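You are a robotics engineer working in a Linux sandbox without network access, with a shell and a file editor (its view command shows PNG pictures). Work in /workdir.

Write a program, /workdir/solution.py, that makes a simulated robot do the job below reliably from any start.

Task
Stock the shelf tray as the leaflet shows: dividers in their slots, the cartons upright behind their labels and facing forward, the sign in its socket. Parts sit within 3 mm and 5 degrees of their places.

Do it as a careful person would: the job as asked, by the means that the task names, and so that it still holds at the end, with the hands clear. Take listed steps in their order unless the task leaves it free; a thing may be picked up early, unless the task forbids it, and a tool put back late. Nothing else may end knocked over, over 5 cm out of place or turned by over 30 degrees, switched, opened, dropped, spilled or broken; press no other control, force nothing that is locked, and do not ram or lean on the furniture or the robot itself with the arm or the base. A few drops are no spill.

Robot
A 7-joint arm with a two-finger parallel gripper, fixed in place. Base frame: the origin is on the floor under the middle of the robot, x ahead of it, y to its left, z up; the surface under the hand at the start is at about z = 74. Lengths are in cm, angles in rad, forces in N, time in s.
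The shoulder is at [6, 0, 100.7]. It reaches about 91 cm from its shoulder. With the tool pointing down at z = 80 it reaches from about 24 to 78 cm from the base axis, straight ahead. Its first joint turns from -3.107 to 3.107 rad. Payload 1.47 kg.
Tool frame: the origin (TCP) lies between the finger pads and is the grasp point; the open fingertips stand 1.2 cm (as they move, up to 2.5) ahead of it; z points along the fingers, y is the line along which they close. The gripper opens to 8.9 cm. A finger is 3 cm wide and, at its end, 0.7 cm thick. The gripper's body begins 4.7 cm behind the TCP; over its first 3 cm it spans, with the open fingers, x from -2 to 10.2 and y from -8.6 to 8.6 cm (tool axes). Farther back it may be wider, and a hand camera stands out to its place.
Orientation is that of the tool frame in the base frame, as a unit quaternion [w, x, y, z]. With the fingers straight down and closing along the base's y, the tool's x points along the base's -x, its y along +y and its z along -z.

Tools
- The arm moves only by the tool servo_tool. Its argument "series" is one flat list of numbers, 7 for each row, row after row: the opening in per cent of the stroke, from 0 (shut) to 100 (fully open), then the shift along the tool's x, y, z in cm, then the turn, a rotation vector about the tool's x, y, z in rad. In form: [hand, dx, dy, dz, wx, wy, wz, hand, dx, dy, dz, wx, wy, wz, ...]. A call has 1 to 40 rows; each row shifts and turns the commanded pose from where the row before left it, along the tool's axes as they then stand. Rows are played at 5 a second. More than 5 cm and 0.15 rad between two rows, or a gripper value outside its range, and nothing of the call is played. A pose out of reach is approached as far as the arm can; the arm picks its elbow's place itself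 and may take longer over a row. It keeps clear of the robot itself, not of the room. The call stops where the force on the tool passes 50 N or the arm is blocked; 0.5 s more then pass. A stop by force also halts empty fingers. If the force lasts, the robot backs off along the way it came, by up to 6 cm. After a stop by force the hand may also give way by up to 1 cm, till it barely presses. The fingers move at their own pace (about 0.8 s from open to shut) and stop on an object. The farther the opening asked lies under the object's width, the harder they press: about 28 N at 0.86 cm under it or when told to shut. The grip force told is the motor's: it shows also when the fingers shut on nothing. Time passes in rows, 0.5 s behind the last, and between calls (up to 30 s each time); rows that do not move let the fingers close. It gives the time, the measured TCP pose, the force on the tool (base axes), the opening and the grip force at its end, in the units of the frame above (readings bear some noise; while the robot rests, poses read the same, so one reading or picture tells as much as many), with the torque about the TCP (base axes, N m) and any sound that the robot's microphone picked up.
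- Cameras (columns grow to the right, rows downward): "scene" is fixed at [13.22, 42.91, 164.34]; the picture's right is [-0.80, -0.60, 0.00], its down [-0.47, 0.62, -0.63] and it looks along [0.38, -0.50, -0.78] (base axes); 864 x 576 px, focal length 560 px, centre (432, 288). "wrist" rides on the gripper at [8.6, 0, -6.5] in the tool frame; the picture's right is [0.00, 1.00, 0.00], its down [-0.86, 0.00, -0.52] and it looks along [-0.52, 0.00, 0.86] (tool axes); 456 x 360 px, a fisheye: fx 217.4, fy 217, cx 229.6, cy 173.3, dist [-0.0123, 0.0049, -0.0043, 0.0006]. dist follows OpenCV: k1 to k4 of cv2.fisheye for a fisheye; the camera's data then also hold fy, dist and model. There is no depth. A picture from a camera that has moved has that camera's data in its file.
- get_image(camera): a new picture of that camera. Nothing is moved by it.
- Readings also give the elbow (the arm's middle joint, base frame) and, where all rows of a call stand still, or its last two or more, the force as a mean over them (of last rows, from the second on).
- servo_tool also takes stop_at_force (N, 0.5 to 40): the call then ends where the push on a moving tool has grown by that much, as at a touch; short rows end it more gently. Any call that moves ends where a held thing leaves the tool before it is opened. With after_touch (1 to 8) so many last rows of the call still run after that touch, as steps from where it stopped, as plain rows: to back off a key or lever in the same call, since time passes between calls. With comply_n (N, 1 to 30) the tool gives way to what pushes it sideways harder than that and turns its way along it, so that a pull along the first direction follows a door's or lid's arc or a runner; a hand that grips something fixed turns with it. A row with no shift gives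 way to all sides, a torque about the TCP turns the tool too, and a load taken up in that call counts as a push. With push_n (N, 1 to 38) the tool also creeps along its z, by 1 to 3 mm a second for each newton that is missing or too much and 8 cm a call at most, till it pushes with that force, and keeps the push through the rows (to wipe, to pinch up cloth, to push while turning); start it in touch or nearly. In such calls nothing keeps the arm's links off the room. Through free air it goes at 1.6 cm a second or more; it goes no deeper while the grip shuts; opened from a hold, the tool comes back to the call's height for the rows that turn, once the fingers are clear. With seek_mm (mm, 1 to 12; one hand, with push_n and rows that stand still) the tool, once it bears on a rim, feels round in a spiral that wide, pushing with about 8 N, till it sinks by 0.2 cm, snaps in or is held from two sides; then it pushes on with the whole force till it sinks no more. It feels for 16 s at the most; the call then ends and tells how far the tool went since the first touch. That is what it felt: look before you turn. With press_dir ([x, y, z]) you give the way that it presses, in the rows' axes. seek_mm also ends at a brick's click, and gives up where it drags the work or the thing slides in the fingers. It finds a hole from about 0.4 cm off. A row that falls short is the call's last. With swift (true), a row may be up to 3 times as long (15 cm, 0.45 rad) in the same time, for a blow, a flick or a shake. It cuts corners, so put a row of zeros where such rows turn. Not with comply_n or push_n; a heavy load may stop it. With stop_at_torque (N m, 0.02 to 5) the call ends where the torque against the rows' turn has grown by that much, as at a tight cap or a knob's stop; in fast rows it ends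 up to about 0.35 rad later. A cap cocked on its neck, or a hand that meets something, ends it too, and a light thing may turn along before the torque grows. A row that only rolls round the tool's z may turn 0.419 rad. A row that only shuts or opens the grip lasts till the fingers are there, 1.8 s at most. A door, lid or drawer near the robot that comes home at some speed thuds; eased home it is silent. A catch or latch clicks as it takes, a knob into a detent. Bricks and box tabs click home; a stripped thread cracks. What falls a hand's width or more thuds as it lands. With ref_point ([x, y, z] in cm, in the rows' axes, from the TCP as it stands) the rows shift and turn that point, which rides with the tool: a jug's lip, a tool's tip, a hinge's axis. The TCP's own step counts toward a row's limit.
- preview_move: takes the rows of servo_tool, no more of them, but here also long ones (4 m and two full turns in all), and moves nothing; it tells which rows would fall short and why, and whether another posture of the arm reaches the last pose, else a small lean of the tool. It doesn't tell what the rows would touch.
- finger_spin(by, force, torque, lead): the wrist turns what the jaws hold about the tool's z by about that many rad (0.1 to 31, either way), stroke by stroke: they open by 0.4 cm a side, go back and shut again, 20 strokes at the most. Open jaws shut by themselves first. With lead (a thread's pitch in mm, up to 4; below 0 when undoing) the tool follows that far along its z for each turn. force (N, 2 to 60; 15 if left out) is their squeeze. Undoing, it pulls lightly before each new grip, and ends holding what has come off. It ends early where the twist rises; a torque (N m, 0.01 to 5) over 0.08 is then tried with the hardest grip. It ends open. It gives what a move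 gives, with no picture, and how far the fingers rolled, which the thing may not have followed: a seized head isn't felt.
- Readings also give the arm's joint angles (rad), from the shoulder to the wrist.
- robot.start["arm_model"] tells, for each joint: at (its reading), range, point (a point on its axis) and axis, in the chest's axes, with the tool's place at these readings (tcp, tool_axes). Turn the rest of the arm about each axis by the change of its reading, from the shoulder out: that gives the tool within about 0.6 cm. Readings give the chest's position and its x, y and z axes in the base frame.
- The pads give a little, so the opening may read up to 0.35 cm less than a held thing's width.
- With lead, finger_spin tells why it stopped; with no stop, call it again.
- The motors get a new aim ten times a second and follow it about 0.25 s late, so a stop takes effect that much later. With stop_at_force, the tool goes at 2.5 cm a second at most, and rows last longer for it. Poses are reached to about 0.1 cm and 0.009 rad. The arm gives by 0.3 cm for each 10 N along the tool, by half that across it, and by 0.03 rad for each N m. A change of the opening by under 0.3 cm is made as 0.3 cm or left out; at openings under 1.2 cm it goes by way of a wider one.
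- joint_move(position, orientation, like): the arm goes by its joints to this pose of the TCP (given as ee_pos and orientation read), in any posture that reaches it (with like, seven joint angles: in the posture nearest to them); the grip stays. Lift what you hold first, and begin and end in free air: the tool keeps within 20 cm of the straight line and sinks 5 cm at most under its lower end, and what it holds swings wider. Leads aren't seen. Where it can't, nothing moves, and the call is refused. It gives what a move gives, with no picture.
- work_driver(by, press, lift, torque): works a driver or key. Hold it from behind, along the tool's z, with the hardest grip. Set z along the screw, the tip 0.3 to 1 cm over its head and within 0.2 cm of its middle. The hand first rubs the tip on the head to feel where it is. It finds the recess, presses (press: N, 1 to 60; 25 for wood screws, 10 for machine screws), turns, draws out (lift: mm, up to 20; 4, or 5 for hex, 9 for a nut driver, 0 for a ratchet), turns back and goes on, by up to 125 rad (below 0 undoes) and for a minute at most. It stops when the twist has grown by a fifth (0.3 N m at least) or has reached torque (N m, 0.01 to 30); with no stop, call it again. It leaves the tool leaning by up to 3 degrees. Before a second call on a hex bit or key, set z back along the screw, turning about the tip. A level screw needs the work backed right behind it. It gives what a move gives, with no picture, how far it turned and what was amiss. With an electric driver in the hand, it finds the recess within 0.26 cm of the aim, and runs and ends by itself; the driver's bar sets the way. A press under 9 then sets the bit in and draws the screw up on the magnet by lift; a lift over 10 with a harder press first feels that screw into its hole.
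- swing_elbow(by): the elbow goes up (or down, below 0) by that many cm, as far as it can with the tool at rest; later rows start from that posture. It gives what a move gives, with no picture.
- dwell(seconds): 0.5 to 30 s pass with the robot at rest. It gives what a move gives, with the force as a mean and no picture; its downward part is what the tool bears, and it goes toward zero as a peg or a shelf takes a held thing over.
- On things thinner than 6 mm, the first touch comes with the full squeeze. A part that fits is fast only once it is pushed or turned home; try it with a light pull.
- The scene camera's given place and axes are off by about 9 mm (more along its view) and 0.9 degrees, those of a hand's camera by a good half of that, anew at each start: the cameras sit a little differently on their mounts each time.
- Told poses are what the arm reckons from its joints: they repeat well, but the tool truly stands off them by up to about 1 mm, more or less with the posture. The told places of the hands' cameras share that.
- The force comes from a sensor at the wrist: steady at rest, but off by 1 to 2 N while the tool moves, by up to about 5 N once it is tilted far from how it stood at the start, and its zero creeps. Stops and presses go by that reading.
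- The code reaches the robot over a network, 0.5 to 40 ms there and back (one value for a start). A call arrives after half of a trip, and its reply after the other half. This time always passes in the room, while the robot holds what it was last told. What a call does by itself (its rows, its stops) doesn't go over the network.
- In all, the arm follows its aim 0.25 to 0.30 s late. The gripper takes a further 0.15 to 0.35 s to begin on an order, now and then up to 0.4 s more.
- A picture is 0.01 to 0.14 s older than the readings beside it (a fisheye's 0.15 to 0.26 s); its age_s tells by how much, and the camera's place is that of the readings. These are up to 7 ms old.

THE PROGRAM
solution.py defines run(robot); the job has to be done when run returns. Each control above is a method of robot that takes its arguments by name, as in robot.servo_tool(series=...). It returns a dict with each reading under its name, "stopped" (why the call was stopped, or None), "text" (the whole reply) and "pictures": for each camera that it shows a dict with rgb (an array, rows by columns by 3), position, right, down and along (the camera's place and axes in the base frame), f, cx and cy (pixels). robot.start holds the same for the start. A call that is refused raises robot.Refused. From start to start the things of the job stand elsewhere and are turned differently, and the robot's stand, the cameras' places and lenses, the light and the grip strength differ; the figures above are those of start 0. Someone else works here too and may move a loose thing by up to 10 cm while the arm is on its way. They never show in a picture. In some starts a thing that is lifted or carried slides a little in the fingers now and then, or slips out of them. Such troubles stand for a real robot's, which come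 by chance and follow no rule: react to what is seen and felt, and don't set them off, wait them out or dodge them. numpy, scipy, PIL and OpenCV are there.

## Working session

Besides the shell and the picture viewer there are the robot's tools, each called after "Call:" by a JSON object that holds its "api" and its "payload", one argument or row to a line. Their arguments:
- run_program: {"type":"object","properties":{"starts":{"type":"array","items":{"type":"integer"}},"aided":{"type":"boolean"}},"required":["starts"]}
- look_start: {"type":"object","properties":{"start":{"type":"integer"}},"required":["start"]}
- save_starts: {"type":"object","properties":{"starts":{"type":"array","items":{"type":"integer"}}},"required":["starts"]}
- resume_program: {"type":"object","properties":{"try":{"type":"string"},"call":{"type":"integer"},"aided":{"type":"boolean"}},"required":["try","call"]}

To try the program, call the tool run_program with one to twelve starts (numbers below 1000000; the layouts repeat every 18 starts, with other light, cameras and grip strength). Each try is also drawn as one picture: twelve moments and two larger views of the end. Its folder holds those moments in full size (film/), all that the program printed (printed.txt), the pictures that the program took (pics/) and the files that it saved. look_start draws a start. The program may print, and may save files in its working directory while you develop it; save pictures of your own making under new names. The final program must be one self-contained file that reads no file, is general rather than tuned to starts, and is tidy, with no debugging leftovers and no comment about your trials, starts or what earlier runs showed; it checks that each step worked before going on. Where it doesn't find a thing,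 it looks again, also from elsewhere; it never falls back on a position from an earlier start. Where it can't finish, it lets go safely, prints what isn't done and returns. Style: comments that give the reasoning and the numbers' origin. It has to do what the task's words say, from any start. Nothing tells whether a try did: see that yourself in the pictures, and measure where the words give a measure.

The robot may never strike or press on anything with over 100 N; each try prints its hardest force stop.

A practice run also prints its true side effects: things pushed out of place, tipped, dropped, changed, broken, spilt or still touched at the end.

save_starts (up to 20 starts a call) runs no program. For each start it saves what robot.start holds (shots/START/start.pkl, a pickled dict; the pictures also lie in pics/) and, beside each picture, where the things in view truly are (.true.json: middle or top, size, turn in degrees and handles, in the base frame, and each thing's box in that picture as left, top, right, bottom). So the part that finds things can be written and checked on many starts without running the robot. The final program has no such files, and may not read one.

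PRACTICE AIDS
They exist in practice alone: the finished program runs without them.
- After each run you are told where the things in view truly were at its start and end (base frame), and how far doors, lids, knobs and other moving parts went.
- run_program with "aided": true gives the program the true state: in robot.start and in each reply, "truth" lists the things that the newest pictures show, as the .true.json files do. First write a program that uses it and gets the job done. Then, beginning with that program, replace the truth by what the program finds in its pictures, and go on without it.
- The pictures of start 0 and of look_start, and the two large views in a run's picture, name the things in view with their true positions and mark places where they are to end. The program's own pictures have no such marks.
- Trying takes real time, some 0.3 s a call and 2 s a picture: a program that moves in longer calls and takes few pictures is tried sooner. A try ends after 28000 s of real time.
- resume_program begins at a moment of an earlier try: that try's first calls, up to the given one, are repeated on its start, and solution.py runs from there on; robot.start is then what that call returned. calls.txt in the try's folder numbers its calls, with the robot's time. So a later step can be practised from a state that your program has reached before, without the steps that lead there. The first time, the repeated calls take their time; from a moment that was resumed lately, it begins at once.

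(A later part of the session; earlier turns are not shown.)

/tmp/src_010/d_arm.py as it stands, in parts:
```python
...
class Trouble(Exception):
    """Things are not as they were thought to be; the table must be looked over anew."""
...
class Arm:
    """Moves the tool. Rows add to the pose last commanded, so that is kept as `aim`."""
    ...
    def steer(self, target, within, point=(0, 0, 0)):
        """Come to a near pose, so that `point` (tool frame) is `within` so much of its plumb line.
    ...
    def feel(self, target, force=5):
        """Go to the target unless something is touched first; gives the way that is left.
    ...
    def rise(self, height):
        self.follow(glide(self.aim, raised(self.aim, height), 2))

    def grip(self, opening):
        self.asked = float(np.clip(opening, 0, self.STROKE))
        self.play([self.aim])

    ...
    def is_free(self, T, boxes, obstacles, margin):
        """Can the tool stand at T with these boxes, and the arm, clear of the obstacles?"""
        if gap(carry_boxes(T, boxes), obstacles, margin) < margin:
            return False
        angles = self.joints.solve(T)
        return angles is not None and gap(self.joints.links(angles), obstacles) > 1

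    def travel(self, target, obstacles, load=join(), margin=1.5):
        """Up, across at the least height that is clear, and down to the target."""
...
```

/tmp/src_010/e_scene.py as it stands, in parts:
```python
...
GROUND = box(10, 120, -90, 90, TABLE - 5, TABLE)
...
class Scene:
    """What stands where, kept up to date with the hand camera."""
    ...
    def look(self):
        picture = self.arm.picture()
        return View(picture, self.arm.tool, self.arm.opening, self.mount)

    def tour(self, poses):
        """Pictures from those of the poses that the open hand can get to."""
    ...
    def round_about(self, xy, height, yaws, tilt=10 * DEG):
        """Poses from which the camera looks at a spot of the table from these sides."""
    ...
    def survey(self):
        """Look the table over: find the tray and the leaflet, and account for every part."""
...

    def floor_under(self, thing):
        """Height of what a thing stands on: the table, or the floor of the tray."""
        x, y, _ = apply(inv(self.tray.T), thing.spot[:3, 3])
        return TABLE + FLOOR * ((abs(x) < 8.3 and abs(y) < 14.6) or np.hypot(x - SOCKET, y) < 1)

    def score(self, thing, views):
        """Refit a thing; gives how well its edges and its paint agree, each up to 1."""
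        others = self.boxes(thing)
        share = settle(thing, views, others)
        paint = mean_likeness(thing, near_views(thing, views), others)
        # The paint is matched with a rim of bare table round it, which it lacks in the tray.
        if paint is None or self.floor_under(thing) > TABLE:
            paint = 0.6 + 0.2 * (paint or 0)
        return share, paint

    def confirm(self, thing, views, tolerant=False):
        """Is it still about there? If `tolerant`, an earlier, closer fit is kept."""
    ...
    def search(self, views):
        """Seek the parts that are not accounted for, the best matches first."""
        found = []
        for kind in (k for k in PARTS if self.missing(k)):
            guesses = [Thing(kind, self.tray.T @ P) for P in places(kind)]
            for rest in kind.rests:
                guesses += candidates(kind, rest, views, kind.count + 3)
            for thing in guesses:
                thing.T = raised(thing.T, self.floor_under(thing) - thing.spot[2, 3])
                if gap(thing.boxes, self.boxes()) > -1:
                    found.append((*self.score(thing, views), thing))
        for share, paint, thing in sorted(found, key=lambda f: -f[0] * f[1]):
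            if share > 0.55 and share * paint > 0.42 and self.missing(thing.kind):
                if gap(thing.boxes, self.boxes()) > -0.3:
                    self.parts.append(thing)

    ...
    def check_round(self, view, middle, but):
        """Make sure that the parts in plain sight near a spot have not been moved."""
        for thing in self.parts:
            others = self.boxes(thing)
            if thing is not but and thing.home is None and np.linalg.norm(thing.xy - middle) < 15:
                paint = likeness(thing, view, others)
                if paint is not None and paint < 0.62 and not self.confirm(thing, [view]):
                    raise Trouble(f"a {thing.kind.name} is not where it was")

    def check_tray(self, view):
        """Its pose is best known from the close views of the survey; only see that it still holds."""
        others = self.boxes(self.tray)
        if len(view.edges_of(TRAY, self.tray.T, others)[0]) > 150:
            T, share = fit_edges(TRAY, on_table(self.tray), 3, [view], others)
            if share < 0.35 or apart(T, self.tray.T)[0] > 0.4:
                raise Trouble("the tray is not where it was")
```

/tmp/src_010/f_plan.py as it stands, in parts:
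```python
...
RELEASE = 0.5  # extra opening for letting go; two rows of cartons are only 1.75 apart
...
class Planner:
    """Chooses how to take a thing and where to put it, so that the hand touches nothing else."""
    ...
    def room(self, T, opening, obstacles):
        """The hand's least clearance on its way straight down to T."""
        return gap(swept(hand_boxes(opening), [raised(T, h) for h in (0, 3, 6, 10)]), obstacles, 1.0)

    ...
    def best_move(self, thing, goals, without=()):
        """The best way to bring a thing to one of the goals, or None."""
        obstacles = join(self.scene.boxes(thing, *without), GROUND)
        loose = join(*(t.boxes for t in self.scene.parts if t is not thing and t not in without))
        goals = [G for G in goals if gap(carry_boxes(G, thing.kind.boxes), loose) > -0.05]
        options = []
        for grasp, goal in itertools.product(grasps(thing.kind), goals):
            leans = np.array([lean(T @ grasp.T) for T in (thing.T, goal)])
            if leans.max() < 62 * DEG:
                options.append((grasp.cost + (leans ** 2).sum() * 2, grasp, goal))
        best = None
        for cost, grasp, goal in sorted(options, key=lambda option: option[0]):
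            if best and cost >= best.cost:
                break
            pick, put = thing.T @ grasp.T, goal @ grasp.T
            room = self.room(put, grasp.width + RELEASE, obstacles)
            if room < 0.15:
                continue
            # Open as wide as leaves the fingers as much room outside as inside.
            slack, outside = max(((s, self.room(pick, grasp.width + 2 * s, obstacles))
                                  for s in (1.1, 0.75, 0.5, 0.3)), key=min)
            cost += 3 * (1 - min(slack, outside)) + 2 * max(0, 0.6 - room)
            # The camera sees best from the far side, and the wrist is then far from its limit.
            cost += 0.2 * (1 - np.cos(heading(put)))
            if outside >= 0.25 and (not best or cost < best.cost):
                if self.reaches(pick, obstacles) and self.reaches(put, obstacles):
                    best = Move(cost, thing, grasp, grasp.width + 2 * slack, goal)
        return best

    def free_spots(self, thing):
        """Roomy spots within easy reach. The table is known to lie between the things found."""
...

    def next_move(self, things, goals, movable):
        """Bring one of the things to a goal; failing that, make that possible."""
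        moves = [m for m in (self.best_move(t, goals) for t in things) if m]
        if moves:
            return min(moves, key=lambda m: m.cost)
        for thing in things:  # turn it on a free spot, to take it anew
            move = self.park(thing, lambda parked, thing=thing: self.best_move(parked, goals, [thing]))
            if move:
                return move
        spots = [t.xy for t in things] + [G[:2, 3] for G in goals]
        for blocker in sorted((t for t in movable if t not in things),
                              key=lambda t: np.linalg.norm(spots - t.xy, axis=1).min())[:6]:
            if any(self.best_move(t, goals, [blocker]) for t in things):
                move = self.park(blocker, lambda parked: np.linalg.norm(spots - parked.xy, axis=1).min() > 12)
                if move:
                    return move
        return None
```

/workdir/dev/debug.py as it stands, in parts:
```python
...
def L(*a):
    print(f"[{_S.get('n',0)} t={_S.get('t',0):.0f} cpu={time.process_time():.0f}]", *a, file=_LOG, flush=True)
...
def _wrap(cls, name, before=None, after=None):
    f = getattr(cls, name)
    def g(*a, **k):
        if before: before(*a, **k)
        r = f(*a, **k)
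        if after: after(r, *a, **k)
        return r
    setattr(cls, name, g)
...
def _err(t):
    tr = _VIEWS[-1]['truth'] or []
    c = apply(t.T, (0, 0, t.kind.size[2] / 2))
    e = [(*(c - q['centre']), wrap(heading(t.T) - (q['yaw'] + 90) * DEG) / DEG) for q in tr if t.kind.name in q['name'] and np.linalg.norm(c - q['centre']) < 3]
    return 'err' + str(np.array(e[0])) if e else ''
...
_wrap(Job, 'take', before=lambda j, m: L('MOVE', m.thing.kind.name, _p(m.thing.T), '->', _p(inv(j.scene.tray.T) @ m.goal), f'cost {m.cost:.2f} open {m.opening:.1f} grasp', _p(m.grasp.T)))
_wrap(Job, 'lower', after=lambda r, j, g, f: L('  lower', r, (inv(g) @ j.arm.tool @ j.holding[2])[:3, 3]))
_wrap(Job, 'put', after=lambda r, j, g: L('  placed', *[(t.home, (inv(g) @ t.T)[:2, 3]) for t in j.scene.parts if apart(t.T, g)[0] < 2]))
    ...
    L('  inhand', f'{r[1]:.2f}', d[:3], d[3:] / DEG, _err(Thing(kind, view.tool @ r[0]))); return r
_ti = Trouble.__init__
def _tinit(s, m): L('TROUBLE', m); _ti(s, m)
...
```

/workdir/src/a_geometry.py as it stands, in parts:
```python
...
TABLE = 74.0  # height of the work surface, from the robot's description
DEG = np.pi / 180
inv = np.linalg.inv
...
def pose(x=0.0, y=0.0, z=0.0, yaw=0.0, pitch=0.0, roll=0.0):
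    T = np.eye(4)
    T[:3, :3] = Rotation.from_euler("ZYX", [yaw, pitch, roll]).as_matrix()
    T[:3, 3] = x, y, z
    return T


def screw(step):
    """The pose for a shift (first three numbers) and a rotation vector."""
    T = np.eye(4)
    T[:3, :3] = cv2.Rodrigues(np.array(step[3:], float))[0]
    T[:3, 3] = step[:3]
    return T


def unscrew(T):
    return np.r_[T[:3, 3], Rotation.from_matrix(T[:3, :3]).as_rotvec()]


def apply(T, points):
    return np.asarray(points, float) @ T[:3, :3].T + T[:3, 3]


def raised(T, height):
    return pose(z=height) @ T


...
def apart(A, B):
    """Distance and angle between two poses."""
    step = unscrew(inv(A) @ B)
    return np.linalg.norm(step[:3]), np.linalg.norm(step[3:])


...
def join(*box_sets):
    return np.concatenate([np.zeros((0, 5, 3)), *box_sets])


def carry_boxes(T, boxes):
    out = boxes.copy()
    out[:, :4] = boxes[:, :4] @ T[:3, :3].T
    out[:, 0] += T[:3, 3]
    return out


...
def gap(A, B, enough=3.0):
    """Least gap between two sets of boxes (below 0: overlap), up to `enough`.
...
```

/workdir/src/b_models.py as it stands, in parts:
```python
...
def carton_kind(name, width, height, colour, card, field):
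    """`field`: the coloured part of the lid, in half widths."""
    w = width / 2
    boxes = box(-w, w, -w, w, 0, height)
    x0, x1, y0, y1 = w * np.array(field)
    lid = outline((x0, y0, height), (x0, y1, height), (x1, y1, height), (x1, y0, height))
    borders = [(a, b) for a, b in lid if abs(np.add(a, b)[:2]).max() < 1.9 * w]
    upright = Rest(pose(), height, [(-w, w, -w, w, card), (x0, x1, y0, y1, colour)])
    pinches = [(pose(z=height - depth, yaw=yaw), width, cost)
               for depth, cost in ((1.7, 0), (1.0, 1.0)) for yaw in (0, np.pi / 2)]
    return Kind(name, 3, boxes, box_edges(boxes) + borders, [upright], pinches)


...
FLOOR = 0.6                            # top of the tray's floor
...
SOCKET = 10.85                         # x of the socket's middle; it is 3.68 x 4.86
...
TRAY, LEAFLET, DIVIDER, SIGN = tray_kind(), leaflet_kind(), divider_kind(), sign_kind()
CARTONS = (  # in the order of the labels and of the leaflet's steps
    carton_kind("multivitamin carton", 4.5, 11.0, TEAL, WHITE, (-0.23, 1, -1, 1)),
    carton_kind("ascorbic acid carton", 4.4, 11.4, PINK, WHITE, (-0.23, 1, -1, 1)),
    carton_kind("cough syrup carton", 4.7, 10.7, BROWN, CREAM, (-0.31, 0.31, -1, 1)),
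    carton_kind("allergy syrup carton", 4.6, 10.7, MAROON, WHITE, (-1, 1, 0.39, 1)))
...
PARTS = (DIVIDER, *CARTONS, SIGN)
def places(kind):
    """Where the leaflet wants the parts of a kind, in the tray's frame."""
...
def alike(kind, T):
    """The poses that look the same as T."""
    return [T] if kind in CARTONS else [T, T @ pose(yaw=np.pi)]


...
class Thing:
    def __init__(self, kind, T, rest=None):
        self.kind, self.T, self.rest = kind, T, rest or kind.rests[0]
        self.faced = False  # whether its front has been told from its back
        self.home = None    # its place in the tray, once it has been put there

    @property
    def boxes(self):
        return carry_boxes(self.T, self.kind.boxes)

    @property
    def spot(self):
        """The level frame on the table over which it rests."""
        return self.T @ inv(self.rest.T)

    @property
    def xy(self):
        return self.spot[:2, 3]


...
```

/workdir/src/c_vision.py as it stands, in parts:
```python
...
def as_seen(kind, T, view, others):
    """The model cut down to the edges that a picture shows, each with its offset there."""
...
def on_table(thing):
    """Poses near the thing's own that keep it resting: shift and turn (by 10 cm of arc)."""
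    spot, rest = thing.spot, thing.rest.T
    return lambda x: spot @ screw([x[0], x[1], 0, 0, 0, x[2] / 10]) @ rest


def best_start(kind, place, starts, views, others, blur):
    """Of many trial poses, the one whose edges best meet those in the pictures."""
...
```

```bash
cd /workdir && cat > src/g_job.py <<'E'
# --------------------------------------------------------------------- job

class Hold:
    """A thing between the fingers; `T` is its pose in the tool frame.

    Thing and camera ride together, so the picture taken at the grip shows just how its
    edges must look as long as it does not slide.
    """

    def __init__(self, thing, width, T, view, others):
        self.thing, self.width, self.T, self.origin = thing, width, T, thing.T
        self.model = as_seen(thing.kind, view.tool @ T, view, others)

    def refit(self, view, others):
        def placer(shift, pitch):  # the pads leave it little play but along their faces
            scale = np.array([shift, 0.02, shift, 0.1 * DEG, pitch, 0.1 * DEG])
            return lambda x: view.tool @ screw(x * scale) @ self.T

        T, share = fit_edges(self.model, placer(0.3, 0.7 * DEG), 6, [view], others, (2.5, 1.5))
        if share < 0.8:
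            starts = np.array([(x, 0, z, 0, pitch, 0) for x in np.arange(-2, 2.1, 0.4)
                               for z in np.arange(-1.2, 5.5, 0.4) for pitch in np.arange(-15, 16)])
            place = best_start(self.model, placer(0.5, 2 * DEG), starts, [view], others, 1.5)
            slid = fit_edges(self.model, place, 6, [view], others)
            if slid[1] > share + 0.12:
                T, share = slid
        if share > 0.4 and apart(T, view.tool @ self.T)[0] > 0.15:  # less is the fit's own noise
            self.T = inv(view.tool) @ T
        self.thing.T = view.tool @ self.T
        return share


class Job:
    def __init__(self, robot):
        self.arm = Arm(robot)
        self.scene = Scene(self.arm)
        self.planner = Planner(self.scene)
        self.hold = None

    def goals(self, kind):
        return [self.scene.tray.T @ P for P in places(kind)]

    def review(self, thing, within):
        """Note whether a thing sits in one of its places; the task allows 3 mm and 5 degrees."""
        thing.home = None
        for number, goal in enumerate(self.goals(thing.kind)):
            for G in alike(thing.kind, goal):
                shift, turn = apart(thing.T, G)
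                if shift < within and turn < 3.5 * DEG:
                    thing.home = number

    def open_places(self, kind):
        taken = {t.home for t in self.scene.parts if t.kind is kind}
        return [n for n in range(kind.count) if n not in taken]

    def is_holding(self):
        if self.hold and abs(self.arm.opening - self.hold.width) > 0.4:
            self.hold = None
        return self.hold is not None

    def take(self, move):
        """Look at the thing from just over it, go down, and grip; False if it needs a new plan."""
        arm, scene, thing, width = self.arm, self.scene, move.thing, move.grasp.width
        planned, others = thing.T, scene.boxes(thing)
        if arm.tool[2, 3] > TABLE + 20 or move.opening < arm.asked:
            arm.grip(move.opening)
        arm.travel(raised(thing.T @ move.grasp.T, 6), scene.boxes())
        arm.grip(move.opening)
        view = scene.look()
        if not scene.confirm(thing, [view]):
            raise Trouble(f"the {thing.kind.name} is not where it was")
        scene.check_round(view, thing.xy, thing)
        shift, turn = apart(planned, thing.T)
        if shift > 0.4 or turn > 4 * DEG:
            return False
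        pick = thing.T @ move.grasp.T
        arm.steer(raised(pick, 4), min(0.15, (move.opening - width) / 6))
        if arm.feel(pick) > 0.3:
            arm.rise(5)
            raise Trouble(f"the fingers met something on their way to the {thing.kind.name}")
        arm.grip(width - 0.9)  # from 0.86 under the width on they press with full force
        # The pads centre it and turn it square to themselves.
        held = screw(unscrew(inv(arm.tool) @ pick) * (1, 0, 1, 0, 1, 0)) @ inv(move.grasp.T)
        view, thing.T = scene.look(), arm.tool @ held
        seen, share = fit_edges(thing.kind, on_table(thing), 3, [view], others)
        if abs(arm.opening - width) > 0.4 or share < 0.45 or apart(seen, thing.T)[0] > 0.4:
            arm.grip(move.opening)
            arm.rise(6)
            raise Trouble(f"the {thing.kind.name} is not in the fingers as planned")
        self.hold = Hold(thing, width, held, view, others)
        return True

    def lower(self, goal):
        """Go down in two legs, with a look before each; did the thing come to the floor?"""
        arm, scene, hold = self.arm, self.scene, self.hold
        thing = hold.thing
        # The second look is from just over where it gets tight: the socket's rim, the tray's
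        # walls, or for a carton the floor. The last leg aims past the floor and may meet the
        # slots' chamfers, which take a firmer push.
        tight = {SIGN: 2.3, DIVIDER: 3.1}.get(thing.kind, 0.6)
        for height, within, force, short in ((tight, 0.1, 5, 0.3), (-0.3, 0.05, 11, 0.8)):
            view = scene.look()
            if not self.is_holding():
                raise Trouble(f"the {thing.kind.name} slipped out")
            hold.refit(view, scene.boxes(thing))
            scene.check_tray(view)
            if not self.planner.fits(hold, goal):
                raise Trouble(f"the {thing.kind.name} has slid too far in the fingers")
            target = goal @ inv(hold.T)
            arm.steer(raised(target, max(thing.T[2, 3] - goal[2, 3], height, 0.3)), within, hold.T[:3, 3])
            if arm.feel(raised(target, height), force) > short:
                return False
        return True

    def put(self, goal):
        """Carry the held thing over the goal, set it down and look how it stands."""
        arm, scene, hold = self.arm, self.scene, self.hold
        thing = hold.thing
        obstacles = scene.boxes(thing)
        # Until it is looked at again it may hang up to 2.5 cm lower.
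        hover = next(raised(goal, h) for h in np.arange(5.0, 40)
                     if gap(carry_boxes(raised(goal, h), thing.kind.boxes), obstacles) >= 2.5)
        arm.travel(hover @ inv(hold.T), obstacles, carry_boxes(hold.T, thing.kind.boxes), 2.4)
        for _ in range(3):
            if self.lower(goal):
                break
            arm.rise(1.5)
        else:
            raise Trouble(f"the {thing.kind.name} does not go down to its place")
        thing.set_at(goal)
        self.review(thing, 0.01)
        self.let_go()
        if not scene.confirm(thing, [scene.look()]):
            raise Trouble(f"the {thing.kind.name} does not stand where it was put")
        self.review(thing, 0.22)

    def let_go(self):
        self.arm.grip(max(self.hold.width + RELEASE, 1.6))  # under 1.2 the fingers would open wider first
        self.hold = None
        self.arm.rise(7)

    def free_hand(self):
        """After a trouble, set down what is still held: where it came from, or on a free spot."""
        for attempt in range(2):
            if self.is_holding():
                goal = self.planner.refuge(self.hold, self.hold.origin if attempt == 0 else None)
                try:
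                    if goal is not None:
                        self.put(goal)
                except Trouble as trouble:
                    print(trouble)
        if self.is_holding():  # at least it is not dropped
            self.arm.feel(raised(self.arm.aim, TABLE - self.arm.aim[2, 3]))
            self.let_go()

    def step(self, kind):
        """Make the next move toward having this kind of part in its places."""
        loose, numbers = [t for t in self.scene.parts if t.home is None], self.open_places(kind)
        things = [t for t in loose if t.kind is kind]
        if not things:
            raise Trouble(f"one {kind.name} was not found")
        if kind in CARTONS and len(numbers) > 1:
            numbers = [n for n in numbers if n < 2]
        goals = [self.goals(kind)[n] for n in numbers]
        move = self.planner.next_move(things, [A for G in goals for A in alike(kind, G)], loose)
        if move is None:
            raise Trouble(f"no way was found to place the {kind.name}")
        if self.take(move):
            self.put(move.goal)

    def do(self):
        """Work in the leaflet's order. After any trouble, the table is looked over anew."""
        troubles, known = dict.fromkeys(PARTS, 0), False
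        for _ in range(70):  # 18 moves if all goes well
            kind = next((k for k in PARTS if self.open_places(k) and troubles[k] < 5), None)
            try:
                if not known:
                    self.scene.survey()
                    known = True
                    for thing in self.scene.parts:
                        self.review(thing, 0.27)
                elif kind:
                    self.step(kind)
                else:
                    for thing in self.scene.inspect():
                        self.review(thing, 0.27)
                    if all(troubles[k] >= 5 or not self.open_places(k) for k in PARTS):
                        return
            except Trouble as trouble:
                print(trouble)
                known = False
                troubles[kind or SIGN] += 1
                self.free_hand()
                if sum(troubles.values()) > 12:
                    return


def run(robot):
    job = Job(robot)
    job.do()
    for kind in PARTS:
        if job.open_places(kind):
            print(f"Not done: {len(job.open_places(kind))} x {kind.name} not in place.")
E
python - <<'E'
def sub(f,a,b):
    s=open(f).read(); assert s.count(a)==1,(f,a,s.count(a)); open(f,'w').write(s.replace(a,b))
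sub('src/b_models.py','''    @property
    def boxes(self):
        return carry_boxes(self.T, self.kind.boxes)
''','''    def set_at(self, T):
        """Give it a new pose, which is one of its ways to rest."""
        self.T, self.rest = T, max(self.kind.rests, key=lambda rest: rest.T[2, :3] @ T[2, :3])

    @property
    def boxes(self):
        return carry_boxes(self.T, self.kind.boxes)
''')
sub('src/b_models.py',"((1.7, 0), (1.0, 1.0)) for yaw","((1.7, 0), (1.0, 1.0), (0.35, 2.5)) for yaw")
sub('src/f_plan.py',"for s in (1.1, 0.75, 0.5, 0.3)), key=min)","for s in (1.1, 0.75, 0.5, 0.35, 0.23)), key=min)")
sub('src/f_plan.py',"if outside >= 0.25 and","if outside >= 0.18 and")
sub('src/f_plan.py','''    def next_move(self''','''    def fits(self, hold, goal):
        """Can the held thing be set down at the goal as it sits in the fingers?"""
        T, obstacles = goal @ inv(hold.T), join(self.scene.boxes(hold.thing), GROUND)
        return self.room(T, hold.width + RELEASE, obstacles) >= 0 and self.arm.is_free(T, join(), obstacles, 0)

    def refuge(self, hold, first):
        """Where to set down a held thing that can't be brought to its goal, or None."""
        spot = pose(*hold.origin[:2, 3], TABLE)
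        goals = [free @ pose(yaw=turn * DEG) @ inv(spot) @ raised(hold.origin, -FLOOR * self.scene.in_tray(spot))
                 for free in self.free_spots(hold.thing) for turn in (0, 45, -45, 90, -90, 180)]
        goals = [G for G in goals if gap(carry_boxes(G, hold.thing.kind.boxes), self.scene.boxes(hold.thing)) > 1.5]
        if first is not None and not self.scene.in_tray(first):
            goals.insert(0, first)
        return next((G for G in goals if self.fits(hold, G)), None)

    def next_move(self''')
sub('src/e_scene.py','''    def floor_under(self, thing):
        """Height of what a thing stands on: the table, or the floor of the tray."""
        x, y, _ = apply(inv(self.tray.T), thing.spot[:3, 3])
        return TABLE + FLOOR * ((abs(x) < 8.3 and abs(y) < 14.6) or np.hypot(x - SOCKET, y) < 1)
''','''    def in_tray(self, spot):
        x, y, _ = apply(inv(self.tray.T), spot[:3, 3])
        return bool((abs(x) < 8.3 and abs(y) < 14.6) or np.hypot(x - SOCKET, y) < 1)
''')
sub('src/e_scene.py',"if paint is None or self.floor_under(thing) > TABLE:","if paint is None or self.in_tray(thing.spot):")
sub('src/e_scene.py',"raised(thing.T, self.floor_under(thing) - thing.spot[2, 3])","raised(thing.T, TABLE + FLOOR * self.in_tray(thing.spot) - thing.spot[2, 3])")
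sub('src/e_scene.py','''            if share < 0.35 or apart(T, self.tray.T)[0] > 0.4:
                raise Trouble("the tray is not where it was")
''','''            if share < 0.55 or apart(T, self.tray.T)[0] > 0.6:
                raise Trouble("the tray is not where it was")

    def inspect(self):
        """Measure the cartons and the sign in the tray once more, from all round; gives them."""
        views = self.tour(self.round_about(self.tray.xy, 24, np.array([140, 70, 0, -70, -140]) * DEG))
        things = [t for t in self.parts if t.home is not None and t.kind is not DIVIDER]
        for thing in things:
            if not self.confirm(thing, views):
                raise Trouble(f"one {thing.kind.name} has left its place")
        return things
''')
sub('src/e_scene.py','''                    raise Trouble(f"a {thing.kind.name} is not where it was")''','''                    raise Trouble(f"one {thing.kind.name} is not where it was")''')
s=open('dev/debug.py').read()
a=s.index("_wrap(Job, 'lower'"); b=s.index("_ti = Trouble")
s=s[:a]+'''_wrap(Job, 'lower', after=lambda r, j, g: L('  lower', r, (inv(g) @ j.arm.tool @ j.hold.T)[:3, 3]))
_wrap(Job, 'put', after=lambda r, j, g: L('  placed', *[(t.home, (inv(g) @ t.T)[:2, 3]) for t in j.scene.parts if apart(t.T, g)[0] < 2]))
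_wrap(Scene, 'inspect', after=lambda r, s: L('INSPECT', *[f'{t.kind.name[:3]}{(inv(s.tray.T @ places(t.kind)[t.home]) @ t.T)[:2, 3]}' for t in r]))
_fe = fit_edges
def fit_edges(kind, place, free, views, others, *a):
    r = _fe(kind, place, free, views, others, *a); _S.setdefault('fits', []).append((r, place(np.zeros(free)))); del _S['fits'][:-3]
    if kind is TRAY and len(views) == 1: L('  traycheck', f'{r[1]:.2f} {apart(r[0], place(np.zeros(free)))[0]:.2f}')
    return r
def _hinit(h, thing, width, T, view, others):
    (T1, s), T0 = _S['fits'][-1]; _VIEWS[-1]['held'] = (thing.kind.name, T); _VIEWS[-1]['ref'] = True
    L('  grip', f'{s:.2f}', unscrew(inv(T0) @ T1)[[0, 1, 5]] * (1, 1, 57), _err(thing))
_wrap(Hold, '__init__', before=_hinit)
_rf = Hold.refit
def _refit(h, view, others):
    _VIEWS[-1]['held'] = (h.thing.kind.name, h.T); T0 = h.T; _S['fits'] = []; r = _rf(h, view, others)
    ds = [(s, unscrew(inv(view.tool) @ T @ inv(T0)), apart(T, view.tool @ T0)[0]) for (T, s), _ in _S['fits']]
    L('  inhand', *[f'{s:.2f} {d[[0, 2, 4]] * (1, 1, 57)} {a:.2f} |' for s, d, a in ds], 'CHANGED' if h.T is not T0 else '', _err(h.thing)); return r
Hold.refit = _refit
'''+s[b:]
open('dev/debug.py','w').write(s)
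E
./build.sh dev/debug.py && echo ok
```

```text
ok
```

Call:
{"api": "run_program", "payload": {
  "starts": [11,12,13,14,15,16,17],
  "aided": true
}}

```text
start 11: the program ran to its end; ended at 1182 s after 723 calls; force stops 0; side effects: none; picture: runs/011_start11/film.png
truly, at the start (base frame, cm): shelf divider middle [41.9, 20.3, 77.0], turned -76.0 degrees; shelf divider middle [43.1, 26.8, 77.0], turned -89.0 degrees; shelf divider middle [42.9, 32.6, 77.0], turned -78.0 degrees; shelf divider middle [41.5, -21.6, 77.0], turned -101.0 degrees; shelf divider middle [43.2, -30.2, 77.0], turned -92.0 degrees; multivitamin carton middle [67.8, -24.4, 79.5], turned 47.0 degrees; multivitamin carton middle [58.6, 19.3, 79.5], turned -91.0 degrees; multivitamin carton middle [69.9, 40.6, 79.5], turned -80.0 degrees; ascorbic acid carton middle [55.3, 41.3, 79.7], turned -82.0 degrees; ascorbic acid carton middle [65.3, -36.5, 79.7], turned 19.0 degrees; ascorbic acid carton middle [57.6, -22.8, 79.7], turned -117.0 degrees; cough syrup carton middle [56.4, 31.6, 79.3], turned -18.0 degrees; cough syrup carton middle [72.6, -36.5, 79.3], turned -99.0 degrees; cough syrup carton middle [52.1, -43.2, 79.3], turned -176.0 degrees; allergy syrup carton middle [66.1, 31.7, 79.3], turned -120.0 degrees; allergy syrup carton middle [56.2, -30.9, 79.3], turned -96.0 degrees
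truly, at the end (base frame, cm): shelf divider middle [56.0, -12.8, 77.6], turned -90.0 degrees; shelf divider middle [56.1, 0.0, 77.6], turned -90.0 degrees; shelf divider middle [56.1, -6.5, 77.6], turned 90.0 degrees; shelf divider middle [56.1, 6.4, 77.6], turned -90.0 degrees; shelf divider middle [56.1, 12.8, 77.6], turned -90.0 degrees; multivitamin carton middle [61.1, 9.6, 80.1], turned -90.0 degrees; multivitamin carton middle [51.1, 9.5, 80.1], turned -90.0 degrees; multivitamin carton middle [56.1, 9.6, 80.1], turned -90.0 degrees; ascorbic acid carton middle [50.9, 3.3, 80.3], turned -90.0 degrees; ascorbic acid carton middle [56.1, 3.3, 80.3], turned -90.0 degrees; ascorbic acid carton middle [60.9, 3.0, 80.3], turned -90.0 degrees; cough syrup carton middle [60.9, -3.4, 79.9], turned -90.0 degrees; cough syrup carton middle [56.1, -3.2, 79.9], turned -90.0 degrees; cough syrup carton middle [51.1, -3.2, 79.9], turned -90.0 degrees; allergy syrup carton middle [60.8, -9.6, 79.9], turned -90.0 degrees; allergy syrup carton middle [50.9, -9.7, 79.9], turned -90.0 degrees
the divider does not go down to its place
the arm stopped: stopped in row 7: the held thing left the tool; the commanded pose is now the measured one

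start 12: the program ran to its end; ended at 1808 s after 1104 calls; force stops 0; side effects: none; picture: runs/011_start12/film.png
truly, at the start (base frame, cm): shelf divider middle [37.8, 25.5, 77.0], turned -101.0 degrees; shelf divider middle [38.5, 31.1, 77.0], turned -91.0 degrees; shelf divider middle [38.5, 35.7, 77.0], turned -90.0 degrees; shelf divider middle [38.8, -16.2, 77.0], turned -103.0 degrees; shelf divider middle [38.6, -21.7, 77.0], turned -89.0 degrees; multivitamin carton middle [59.9, -17.8, 79.5], turned 88.0 degrees; multivitamin carton middle [51.2, 31.6, 79.5], turned -86.0 degrees; multivitamin carton middle [70.9, 44.7, 79.5], turned -57.0 degrees; ascorbic acid carton middle [58.7, 44.6, 79.7], turned -54.0 degrees; ascorbic acid carton middle [59.2, -29.0, 79.7], turned -6.0 degrees; ascorbic acid carton middle [51.7, -14.7, 79.7], turned -110.0 degrees; cough syrup carton middle [44.1, 40.9, 79.3], turned 12.0 degrees; cough syrup carton middle [70.5, -30.3, 79.3], turned -108.0 degrees; cough syrup carton middle [48.6, -39.2, 79.3], turned 8.0 degrees; allergy syrup carton middle [67.5, 34.5, 79.3], turned -116.0 degrees; allergy syrup carton middle [49.5, -30.5, 79.3], turned -97.0 degrees
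truly, at the end (base frame, cm): shelf divider middle [51.0, 17.8, 77.6], turned -90.0 degrees; shelf divider middle [51.0, 5.0, 77.6], turned 90.0 degrees; shelf divider middle [50.9, -1.5, 77.6], turned 90.0 degrees; shelf divider middle [51.1, 11.4, 77.6], turned 90.0 degrees; shelf divider middle [51.1, -7.8, 77.6], turned 90.0 degrees; multivitamin carton middle [46.1, 14.5, 80.1], turned -90.0 degrees; multivitamin carton middle [56.1, 14.6, 80.1], turned -90.0 degrees; multivitamin carton middle [51.0, 14.5, 80.1], turned -90.0 degrees; ascorbic acid carton middle [51.1, 8.2, 80.3], turned -90.0 degrees; ascorbic acid carton middle [56.1, 8.2, 80.3], turned -90.0 degrees; ascorbic acid carton middle [46.2, 8.1, 80.3], turned -90.0 degrees; cough syrup carton middle [46.1, 1.8, 79.9], turned -90.0 degrees; cough syrup carton middle [51.1, 1.7, 79.9], turned -90.0 degrees; cough syrup carton middle [55.9, 1.8, 79.9], turned -90.0 degrees; allergy syrup carton middle [51.1, -4.7, 79.9], turned -90.0 degrees; allergy syrup carton middle [46.2, -4.6, 79.9], turned -90.0 degrees
the ascorbic acid carton does not go down to its place
the ascorbic acid carton does not stand where it was put
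the sign is not where it was
one sign was not found
one sign was not found
one sign was not found
one sign was not found
Not done: 1 x sign not in place.

start 13: the program ran to its end; ended at 1776 s after 1095 calls; force stops 0; side effects: none; picture: runs/011_start13/film.png
truly, at the start (base frame, cm): shelf divider middle [39.2, 18.9, 77.0], turned -78.0 degrees; shelf divider middle [36.3, 25.5, 77.0], turned -94.0 degrees; shelf divider middle [36.9, 32.0, 77.0], turned -80.0 degrees; shelf divider middle [42.3, -18.0, 77.0], turned -91.0 degrees; shelf divider middle [35.7, -25.9, 77.0], turned -73.0 degrees; multivitamin carton middle [59.4, -21.0, 79.5], turned 109.0 degrees; multivitamin carton middle [52.9, 21.7, 79.5], turned -86.0 degrees; multivitamin carton middle [72.4, 37.5, 79.5], turned -7.0 degrees; ascorbic acid carton middle [48.6, 39.3, 79.7], turned -51.0 degrees; ascorbic acid carton middle [67.5, -31.4, 79.7], turned -9.0 degrees; ascorbic acid carton middle [51.7, -23.8, 79.7], turned -100.0 degrees; cough syrup carton middle [51.6, 29.2, 79.3], turned -5.0 degrees; cough syrup carton middle [66.5, -40.9, 79.3], turned -74.0 degrees; cough syrup carton middle [51.7, -41.7, 79.3], turned -161.0 degrees; allergy syrup carton middle [57.1, 36.8, 79.3], turned -135.0 degrees; allergy syrup carton middle [53.5, -33.6, 79.3], turned -112.0 degrees
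truly, at the end (base frame, cm): shelf divider middle [51.1, 12.8, 77.6], turned -90.0 degrees; shelf divider middle [51.1, 6.4, 77.6], turned -90.0 degrees; shelf divider middle [51.0, 0.0, 77.6], turned -90.0 degrees; shelf divider middle [51.0, -6.4, 77.6], turned -90.0 degrees; shelf divider middle [50.9, -12.8, 77.6], turned 90.0 degrees; multivitamin carton middle [59.3, -20.6, 79.5], turned 106.0 degrees; multivitamin carton middle [52.9, 21.7, 79.5], turned -86.0 degrees; multivitamin carton middle [72.4, 37.5, 79.5], turned -7.0 degrees; ascorbic acid carton middle [46.0, 3.3, 80.3], turned -90.0 degrees; ascorbic acid carton middle [51.1, 3.3, 80.3], turned -90.0 degrees; ascorbic acid carton middle [56.1, 3.3, 80.3], turned -90.0 degrees; cough syrup carton middle [51.0, -3.4, 79.9], turned -90.0 degrees; cough syrup carton middle [46.2, -3.2, 79.9], turned -90.0 degrees; cough syrup carton middle [55.9, -3.2, 79.9], turned -90.0 degrees; allergy syrup carton middle [46.2, -9.6, 79.9], turned -90.0 degrees; allergy syrup carton middle [53.5, -33.6, 79.3], turned -112.0 degrees
the multivitamin carton does not go down to its place
the multivitamin carton does not go down to its place
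the multivitamin carton does not go down to its place
the multivitamin carton does not go down to its place
the multivitamin carton does not go down to its place
no way was found to place the allergy syrup carton
no way was found to place the allergy syrup carton
no way was found to place the allergy syrup carton
no way was found to place the allergy syrup carton
no way was found to place the allergy syrup carton
the tray is not where it was
Not done: 3 x multivitamin carton not in place.
Not done: 1 x allergy syrup carton not in place.

start 14: the program ran to its end; ended at 1676 s after 1033 calls; force stops 0; side effects: none; picture: runs/011_start14/film.png
truly, at the start (base frame, cm): shelf divider middle [40.4, 7.7, 77.0], turned -89.0 degrees; shelf divider middle [36.9, 12.6, 77.0], turned -94.0 degrees; shelf divider middle [38.7, 25.6, 77.0], turned -110.0 degrees; shelf divider middle [36.4, -28.8, 77.0], turned -82.0 degrees; shelf divider middle [36.5, -33.9, 77.0], turned -97.0 degrees; multivitamin carton middle [60.1, -29.4, 79.5], turned 106.0 degrees; multivitamin carton middle [53.1, 9.9, 79.5], turned -81.0 degrees; multivitamin carton middle [73.6, 27.1, 79.5], turned -76.0 degrees; ascorbic acid carton middle [38.1, 33.6, 79.7], turned -43.0 degrees; ascorbic acid carton middle [69.8, -39.8, 79.7], turned 27.0 degrees; ascorbic acid carton middle [52.5, -31.5, 79.7], turned -86.0 degrees; cough syrup carton middle [52.8, 21.3, 79.3], turned 23.0 degrees; cough syrup carton middle [68.7, -49.8, 79.3], turned -101.0 degrees; cough syrup carton middle [54.2, -50.2, 79.3], turned 160.0 degrees; allergy syrup carton middle [67.0, 14.5, 79.3], turned -96.0 degrees; allergy syrup carton middle [46.0, -42.1, 79.3], turned -121.0 degrees
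truly, at the end (base frame, cm): shelf divider middle [51.0, 2.7, 77.6], turned -90.0 degrees; shelf divider middle [51.1, -16.5, 77.6], turned -90.0 degrees; shelf divider middle [50.9, -22.8, 77.6], turned 90.0 degrees; shelf divider middle [51.0, -3.6, 77.6], turned -90.0 degrees; shelf divider middle [51.0, -10.1, 77.6], turned -90.0 degrees; multivitamin carton middle [44.6, 10.9, 76.2], turned 154.0 degrees; multivitamin carton middle [56.2, -0.5, 80.1], turned -90.0 degrees; multivitamin carton middle [46.1, -0.6, 80.1], turned -90.0 degrees; ascorbic acid carton middle [56.0, -7.1, 80.3], turned -90.0 degrees; ascorbic acid carton middle [51.1, -6.9, 80.3], turned -90.0 degrees; ascorbic acid carton middle [46.0, -6.9, 80.3], turned -90.0 degrees; cough syrup carton middle [55.8, -13.3, 79.9], turned -90.0 degrees; cough syrup carton middle [51.0, -13.4, 79.9], turned -90.0 degrees; cough syrup carton middle [46.1, -13.2, 79.9], turned -90.0 degrees; allergy syrup carton middle [46.0, -19.7, 79.9], turned -90.0 degrees; allergy syrup carton middle [55.9, -19.7, 79.9], turned -90.0 degrees
the multivitamin carton does not go down to its place
the multivitamin carton has slid too far in the fingers
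the multivitamin carton does not stand where it was put
one multivitamin carton was not found
one multivitamin carton was not found
one multivitamin carton was not found
no way was found to place the allergy syrup carton
no way was found to place the allergy syrup carton
no way was found to place the allergy syrup carton
no way was found to place the allergy syrup carton
no way was found to place the allergy syrup carton
the fingers met something on their way to the ascorbic acid carton
the fingers met something on their way to the ascorbic acid carton
the fingers met something on their way to the ascorbic acid carton
Not done: 1 x multivitamin carton not in place.
Not done: 1 x ascorbic acid carton not in place.
Not done: 1 x allergy syrup carton not in place.

start 15: the program ran to its end; ended at 1277 s after 812 calls; force stops 0; side effects: none; picture: runs/011_start15/film.png
truly, at the start (base frame, cm): shelf divider middle [36.5, 14.0, 77.0], turned -77.0 degrees; shelf divider middle [40.8, 21.8, 77.0], turned -93.0 degrees; shelf divider middle [38.1, 30.2, 77.0], turned -97.0 degrees; shelf divider middle [35.9, -26.3, 77.0], turned -91.0 degrees; shelf divider middle [35.5, -33.1, 77.0], turned -85.0 degrees; multivitamin carton middle [59.9, -27.3, 79.5], turned 75.0 degrees; multivitamin carton middle [52.8, 14.4, 79.5], turned -85.0 degrees; multivitamin carton middle [67.4, 37.1, 79.5], turned -60.0 degrees; ascorbic acid carton middle [52.7, 34.3, 79.7], turned -41.0 degrees; ascorbic acid carton middle [67.9, -33.9, 79.7], turned -25.0 degrees; ascorbic acid carton middle [51.3, -26.0, 79.7], turned -90.0 degrees; cough syrup carton middle [53.2, 24.2, 79.3], turned 6.0 degrees; cough syrup carton middle [68.4, -44.8, 79.3],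 turned -82.0 degrees; cough syrup carton middle [60.1, -43.8, 79.3], turned -162.0 degrees; allergy syrup carton middle [66.4, 25.2, 79.3], turned -116.0 degrees; allergy syrup carton middle [49.7, -37.6, 79.3], turned -103.0 degrees
truly, at the end (base frame, cm): shelf divider middle [50.9, 1.4, 77.6], turned -90.0 degrees; shelf divider middle [50.9, -5.0, 77.6], turned 90.0 degrees; shelf divider middle [51.0, -11.5, 77.6], turned -90.0 degrees; shelf divider middle [35.9, -25.4, 77.0], turned -92.0 degrees; shelf divider middle [35.5, -33.1, 77.0], turned -85.0 degrees; multivitamin carton middle [51.0, 4.6, 80.1], turned -91.0 degrees; multivitamin carton middle [56.0, 4.7, 80.1], turned -90.0 degrees; multivitamin carton middle [46.0, 4.6, 80.1], turned -90.0 degrees; ascorbic acid carton middle [53.8, 16.6, 76.2], turned -173.0 degrees; ascorbic acid carton middle [46.0, -2.0, 80.3], turned -90.0 degrees; ascorbic acid carton middle [56.1, -1.7, 80.3], turned -90.0 degrees; cough syrup carton middle [55.8, -8.2, 79.9], turned -90.0 degrees; cough syrup carton middle [70.7, -38.9, 76.3], turned -35.0 degrees; cough syrup carton middle [45.9, -8.2, 79.9], turned -90.0 degrees; allergy syrup carton middle [66.4, 25.2, 79.3], turned -116.0 degrees; allergy syrup carton middle [49.7, -37.6, 79.3], turned -103.0 degrees
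the divider is not in the fingers as planned
the divider is not in the fingers as planned
the divider is not in the fingers as planned
the divider is not in the fingers as planned
the divider is not in the fingers as planned
the arm stopped: stopped in row 8: the held thing left the tool; the commanded pose is now the measured one
the arm stopped: stopped in row 22: the held thing left the tool; the commanded pose is now the measured one
one ascorbic acid carton was not found
one ascorbic acid carton was not found
one ascorbic acid carton was not found
one ascorbic acid carton was not found
the arm stopped: stopped in row 25: the held thing left the tool; the commanded pose is now the measured one
one cough syrup carton was not found
Not done: 2 x divider not in place.
Not done: 1 x ascorbic acid carton not in place.
Not done: 1 x cough syrup carton not in place.
Not done: 3 x allergy syrup carton not in place.
Not done: 1 x sign not in place.

start 16: the program ran to its end; ended at 990 s after 570 calls; force stops 0; side effects: none; picture: runs/011_start16/film.png
truly, at the start (base frame, cm): shelf divider middle [36.3, 17.0, 77.0], turned -92.0 degrees; shelf divider middle [37.8, 21.4, 77.0], turned -87.0 degrees; shelf divider middle [35.1, 26.3, 77.0], turned -80.0 degrees; shelf divider middle [36.6, -23.3, 77.0], turned -95.0 degrees; shelf divider middle [38.1, -29.3, 77.0], turned -80.0 degrees; multivitamin carton middle [63.3, -28.8, 79.5], turned 104.0 degrees; multivitamin carton middle [50.7, 17.6, 79.5], turned -92.0 degrees; multivitamin carton middle [63.1, 40.2, 79.5], turned 71.0 degrees; ascorbic acid carton middle [45.1, 36.0, 79.7], turned 83.0 degrees; ascorbic acid carton middle [64.0, -35.6, 79.7], turned -3.0 degrees; ascorbic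 acid carton middle [54.3, -29.1, 79.7], turned -129.0 degrees; cough syrup carton middle [53.2, 27.2, 79.3], turned -4.0 degrees; cough syrup carton middle [61.5, -44.9, 79.3], turned -129.0 degrees; cough syrup carton middle [50.6, -49.4, 79.3], turned 172.0 degrees; allergy syrup carton middle [60.6, 27.1, 79.3], turned -101.0 degrees; allergy syrup carton middle [45.8, -40.6, 79.3], turned -109.0 degrees
truly, at the end (base frame, cm): shelf divider middle [51.0, -17.8, 77.6], turned -90.0 degrees; shelf divider middle [51.0, -11.4, 77.6], turned 90.0 degrees; shelf divider middle [51.0, -5.0, 77.6], turned -90.0 degrees; shelf divider middle [51.1, 7.8, 77.6], turned -90.0 degrees; shelf divider middle [51.1, 1.4, 77.6], turned -90.0 degrees; multivitamin carton middle [51.0, 4.6, 80.1], turned -90.0 degrees; multivitamin carton middle [56.1, 4.6, 80.1], turned -90.0 degrees; multivitamin carton middle [45.9, 4.5, 80.1], turned -90.0 degrees; ascorbic acid carton middle [45.9, -1.8, 80.3], turned -90.0 degrees; ascorbic acid carton middle [51.1, -2.0, 80.3], turned -90.0 degrees; ascorbic acid carton middle [56.2, -1.8, 80.3], turned -90.0 degrees; cough syrup carton middle [46.2, -8.2, 79.9], turned -90.0 degrees; cough syrup carton middle [51.2, -8.2, 79.9], turned -90.0 degrees; cough syrup carton middle [56.0, -8.1, 79.9], turned -90.0 degrees; allergy syrup carton middle [46.1, -14.7, 79.9], turned -90.0 degrees; allergy syrup carton middle [56.0, -14.7, 79.9], turned -90.0 degrees
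the tray was not found

start 17: the program ran to its end; ended at 890 s after 529 calls; force stops 0; side effects: none; picture: runs/011_start17/film.png
truly, at the start (base frame, cm): shelf divider middle [44.3, 12.7, 77.0], turned -91.0 degrees; shelf divider middle [40.8, 20.6, 77.0], turned -102.0 degrees; shelf divider middle [42.4, 26.3, 77.0], turned -86.0 degrees; shelf divider middle [45.1, -25.4, 77.0], turned -104.0 degrees; shelf divider middle [53.3, -31.4, 77.0], turned -90.0 degrees; multivitamin carton middle [68.1, -28.7, 79.5], turned 102.0 degrees; multivitamin carton middle [57.1, 16.7, 79.5], turned -90.0 degrees; multivitamin carton middle [64.4, 33.6, 79.5], turned 165.0 degrees; ascorbic acid carton middle [48.3, 32.2, 79.7], turned -156.0 degrees; ascorbic acid carton middle [65.5, -40.7, 79.7], turned 11.0 degrees; ascorbic acid carton middle [58.6, -26.0, 79.7], turned -100.0 degrees; cough syrup carton middle [57.3, 25.7, 79.3], turned -4.0 degrees; cough syrup carton middle [67.0, -47.9, 79.3], turned -105.0 degrees; cough syrup carton middle [56.7, -49.7, 79.3], turned -178.0 degrees; allergy syrup carton middle [73.1, 19.4, 79.3], turned -106.0 degrees; allergy syrup carton middle [55.4, -40.5, 79.3], turned -118.0 degrees
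truly, at the end (base frame, cm): shelf divider middle [56.0, -11.4, 77.6], turned -90.0 degrees; shelf divider middle [56.1, 7.8, 77.6], turned -90.0 degrees; shelf divider middle [56.1, 1.4, 77.6], turned -90.0 degrees; shelf divider middle [56.0, -5.1, 77.6], turned 90.0 degrees; shelf divider middle [56.0, -17.8, 77.6], turned -90.0 degrees; multivitamin carton middle [56.0, 4.5, 80.1], turned -90.0 degrees; multivitamin carton middle [51.0, 4.5, 80.1], turned -90.0 degrees; multivitamin carton middle [61.1, 4.6, 80.1], turned -90.0 degrees; ascorbic acid carton middle [50.9, -1.9, 80.3], turned -90.0 degrees; ascorbic acid carton middle [55.9, -1.8, 80.3], turned -90.0 degrees; ascorbic acid carton middle [61.2, -1.8, 80.3], turned -90.0 degrees; cough syrup carton middle [61.0, -8.3, 79.9], turned -90.0 degrees; cough syrup carton middle [55.8, -8.3, 79.9], turned -90.0 degrees; cough syrup carton middle [51.0, -8.2, 79.9], turned -90.0 degrees; allergy syrup carton middle [51.0, -14.6, 79.9], turned -90.0 degrees; allergy syrup carton middle [60.9, -14.6, 79.9], turned -90.0 degrees
```

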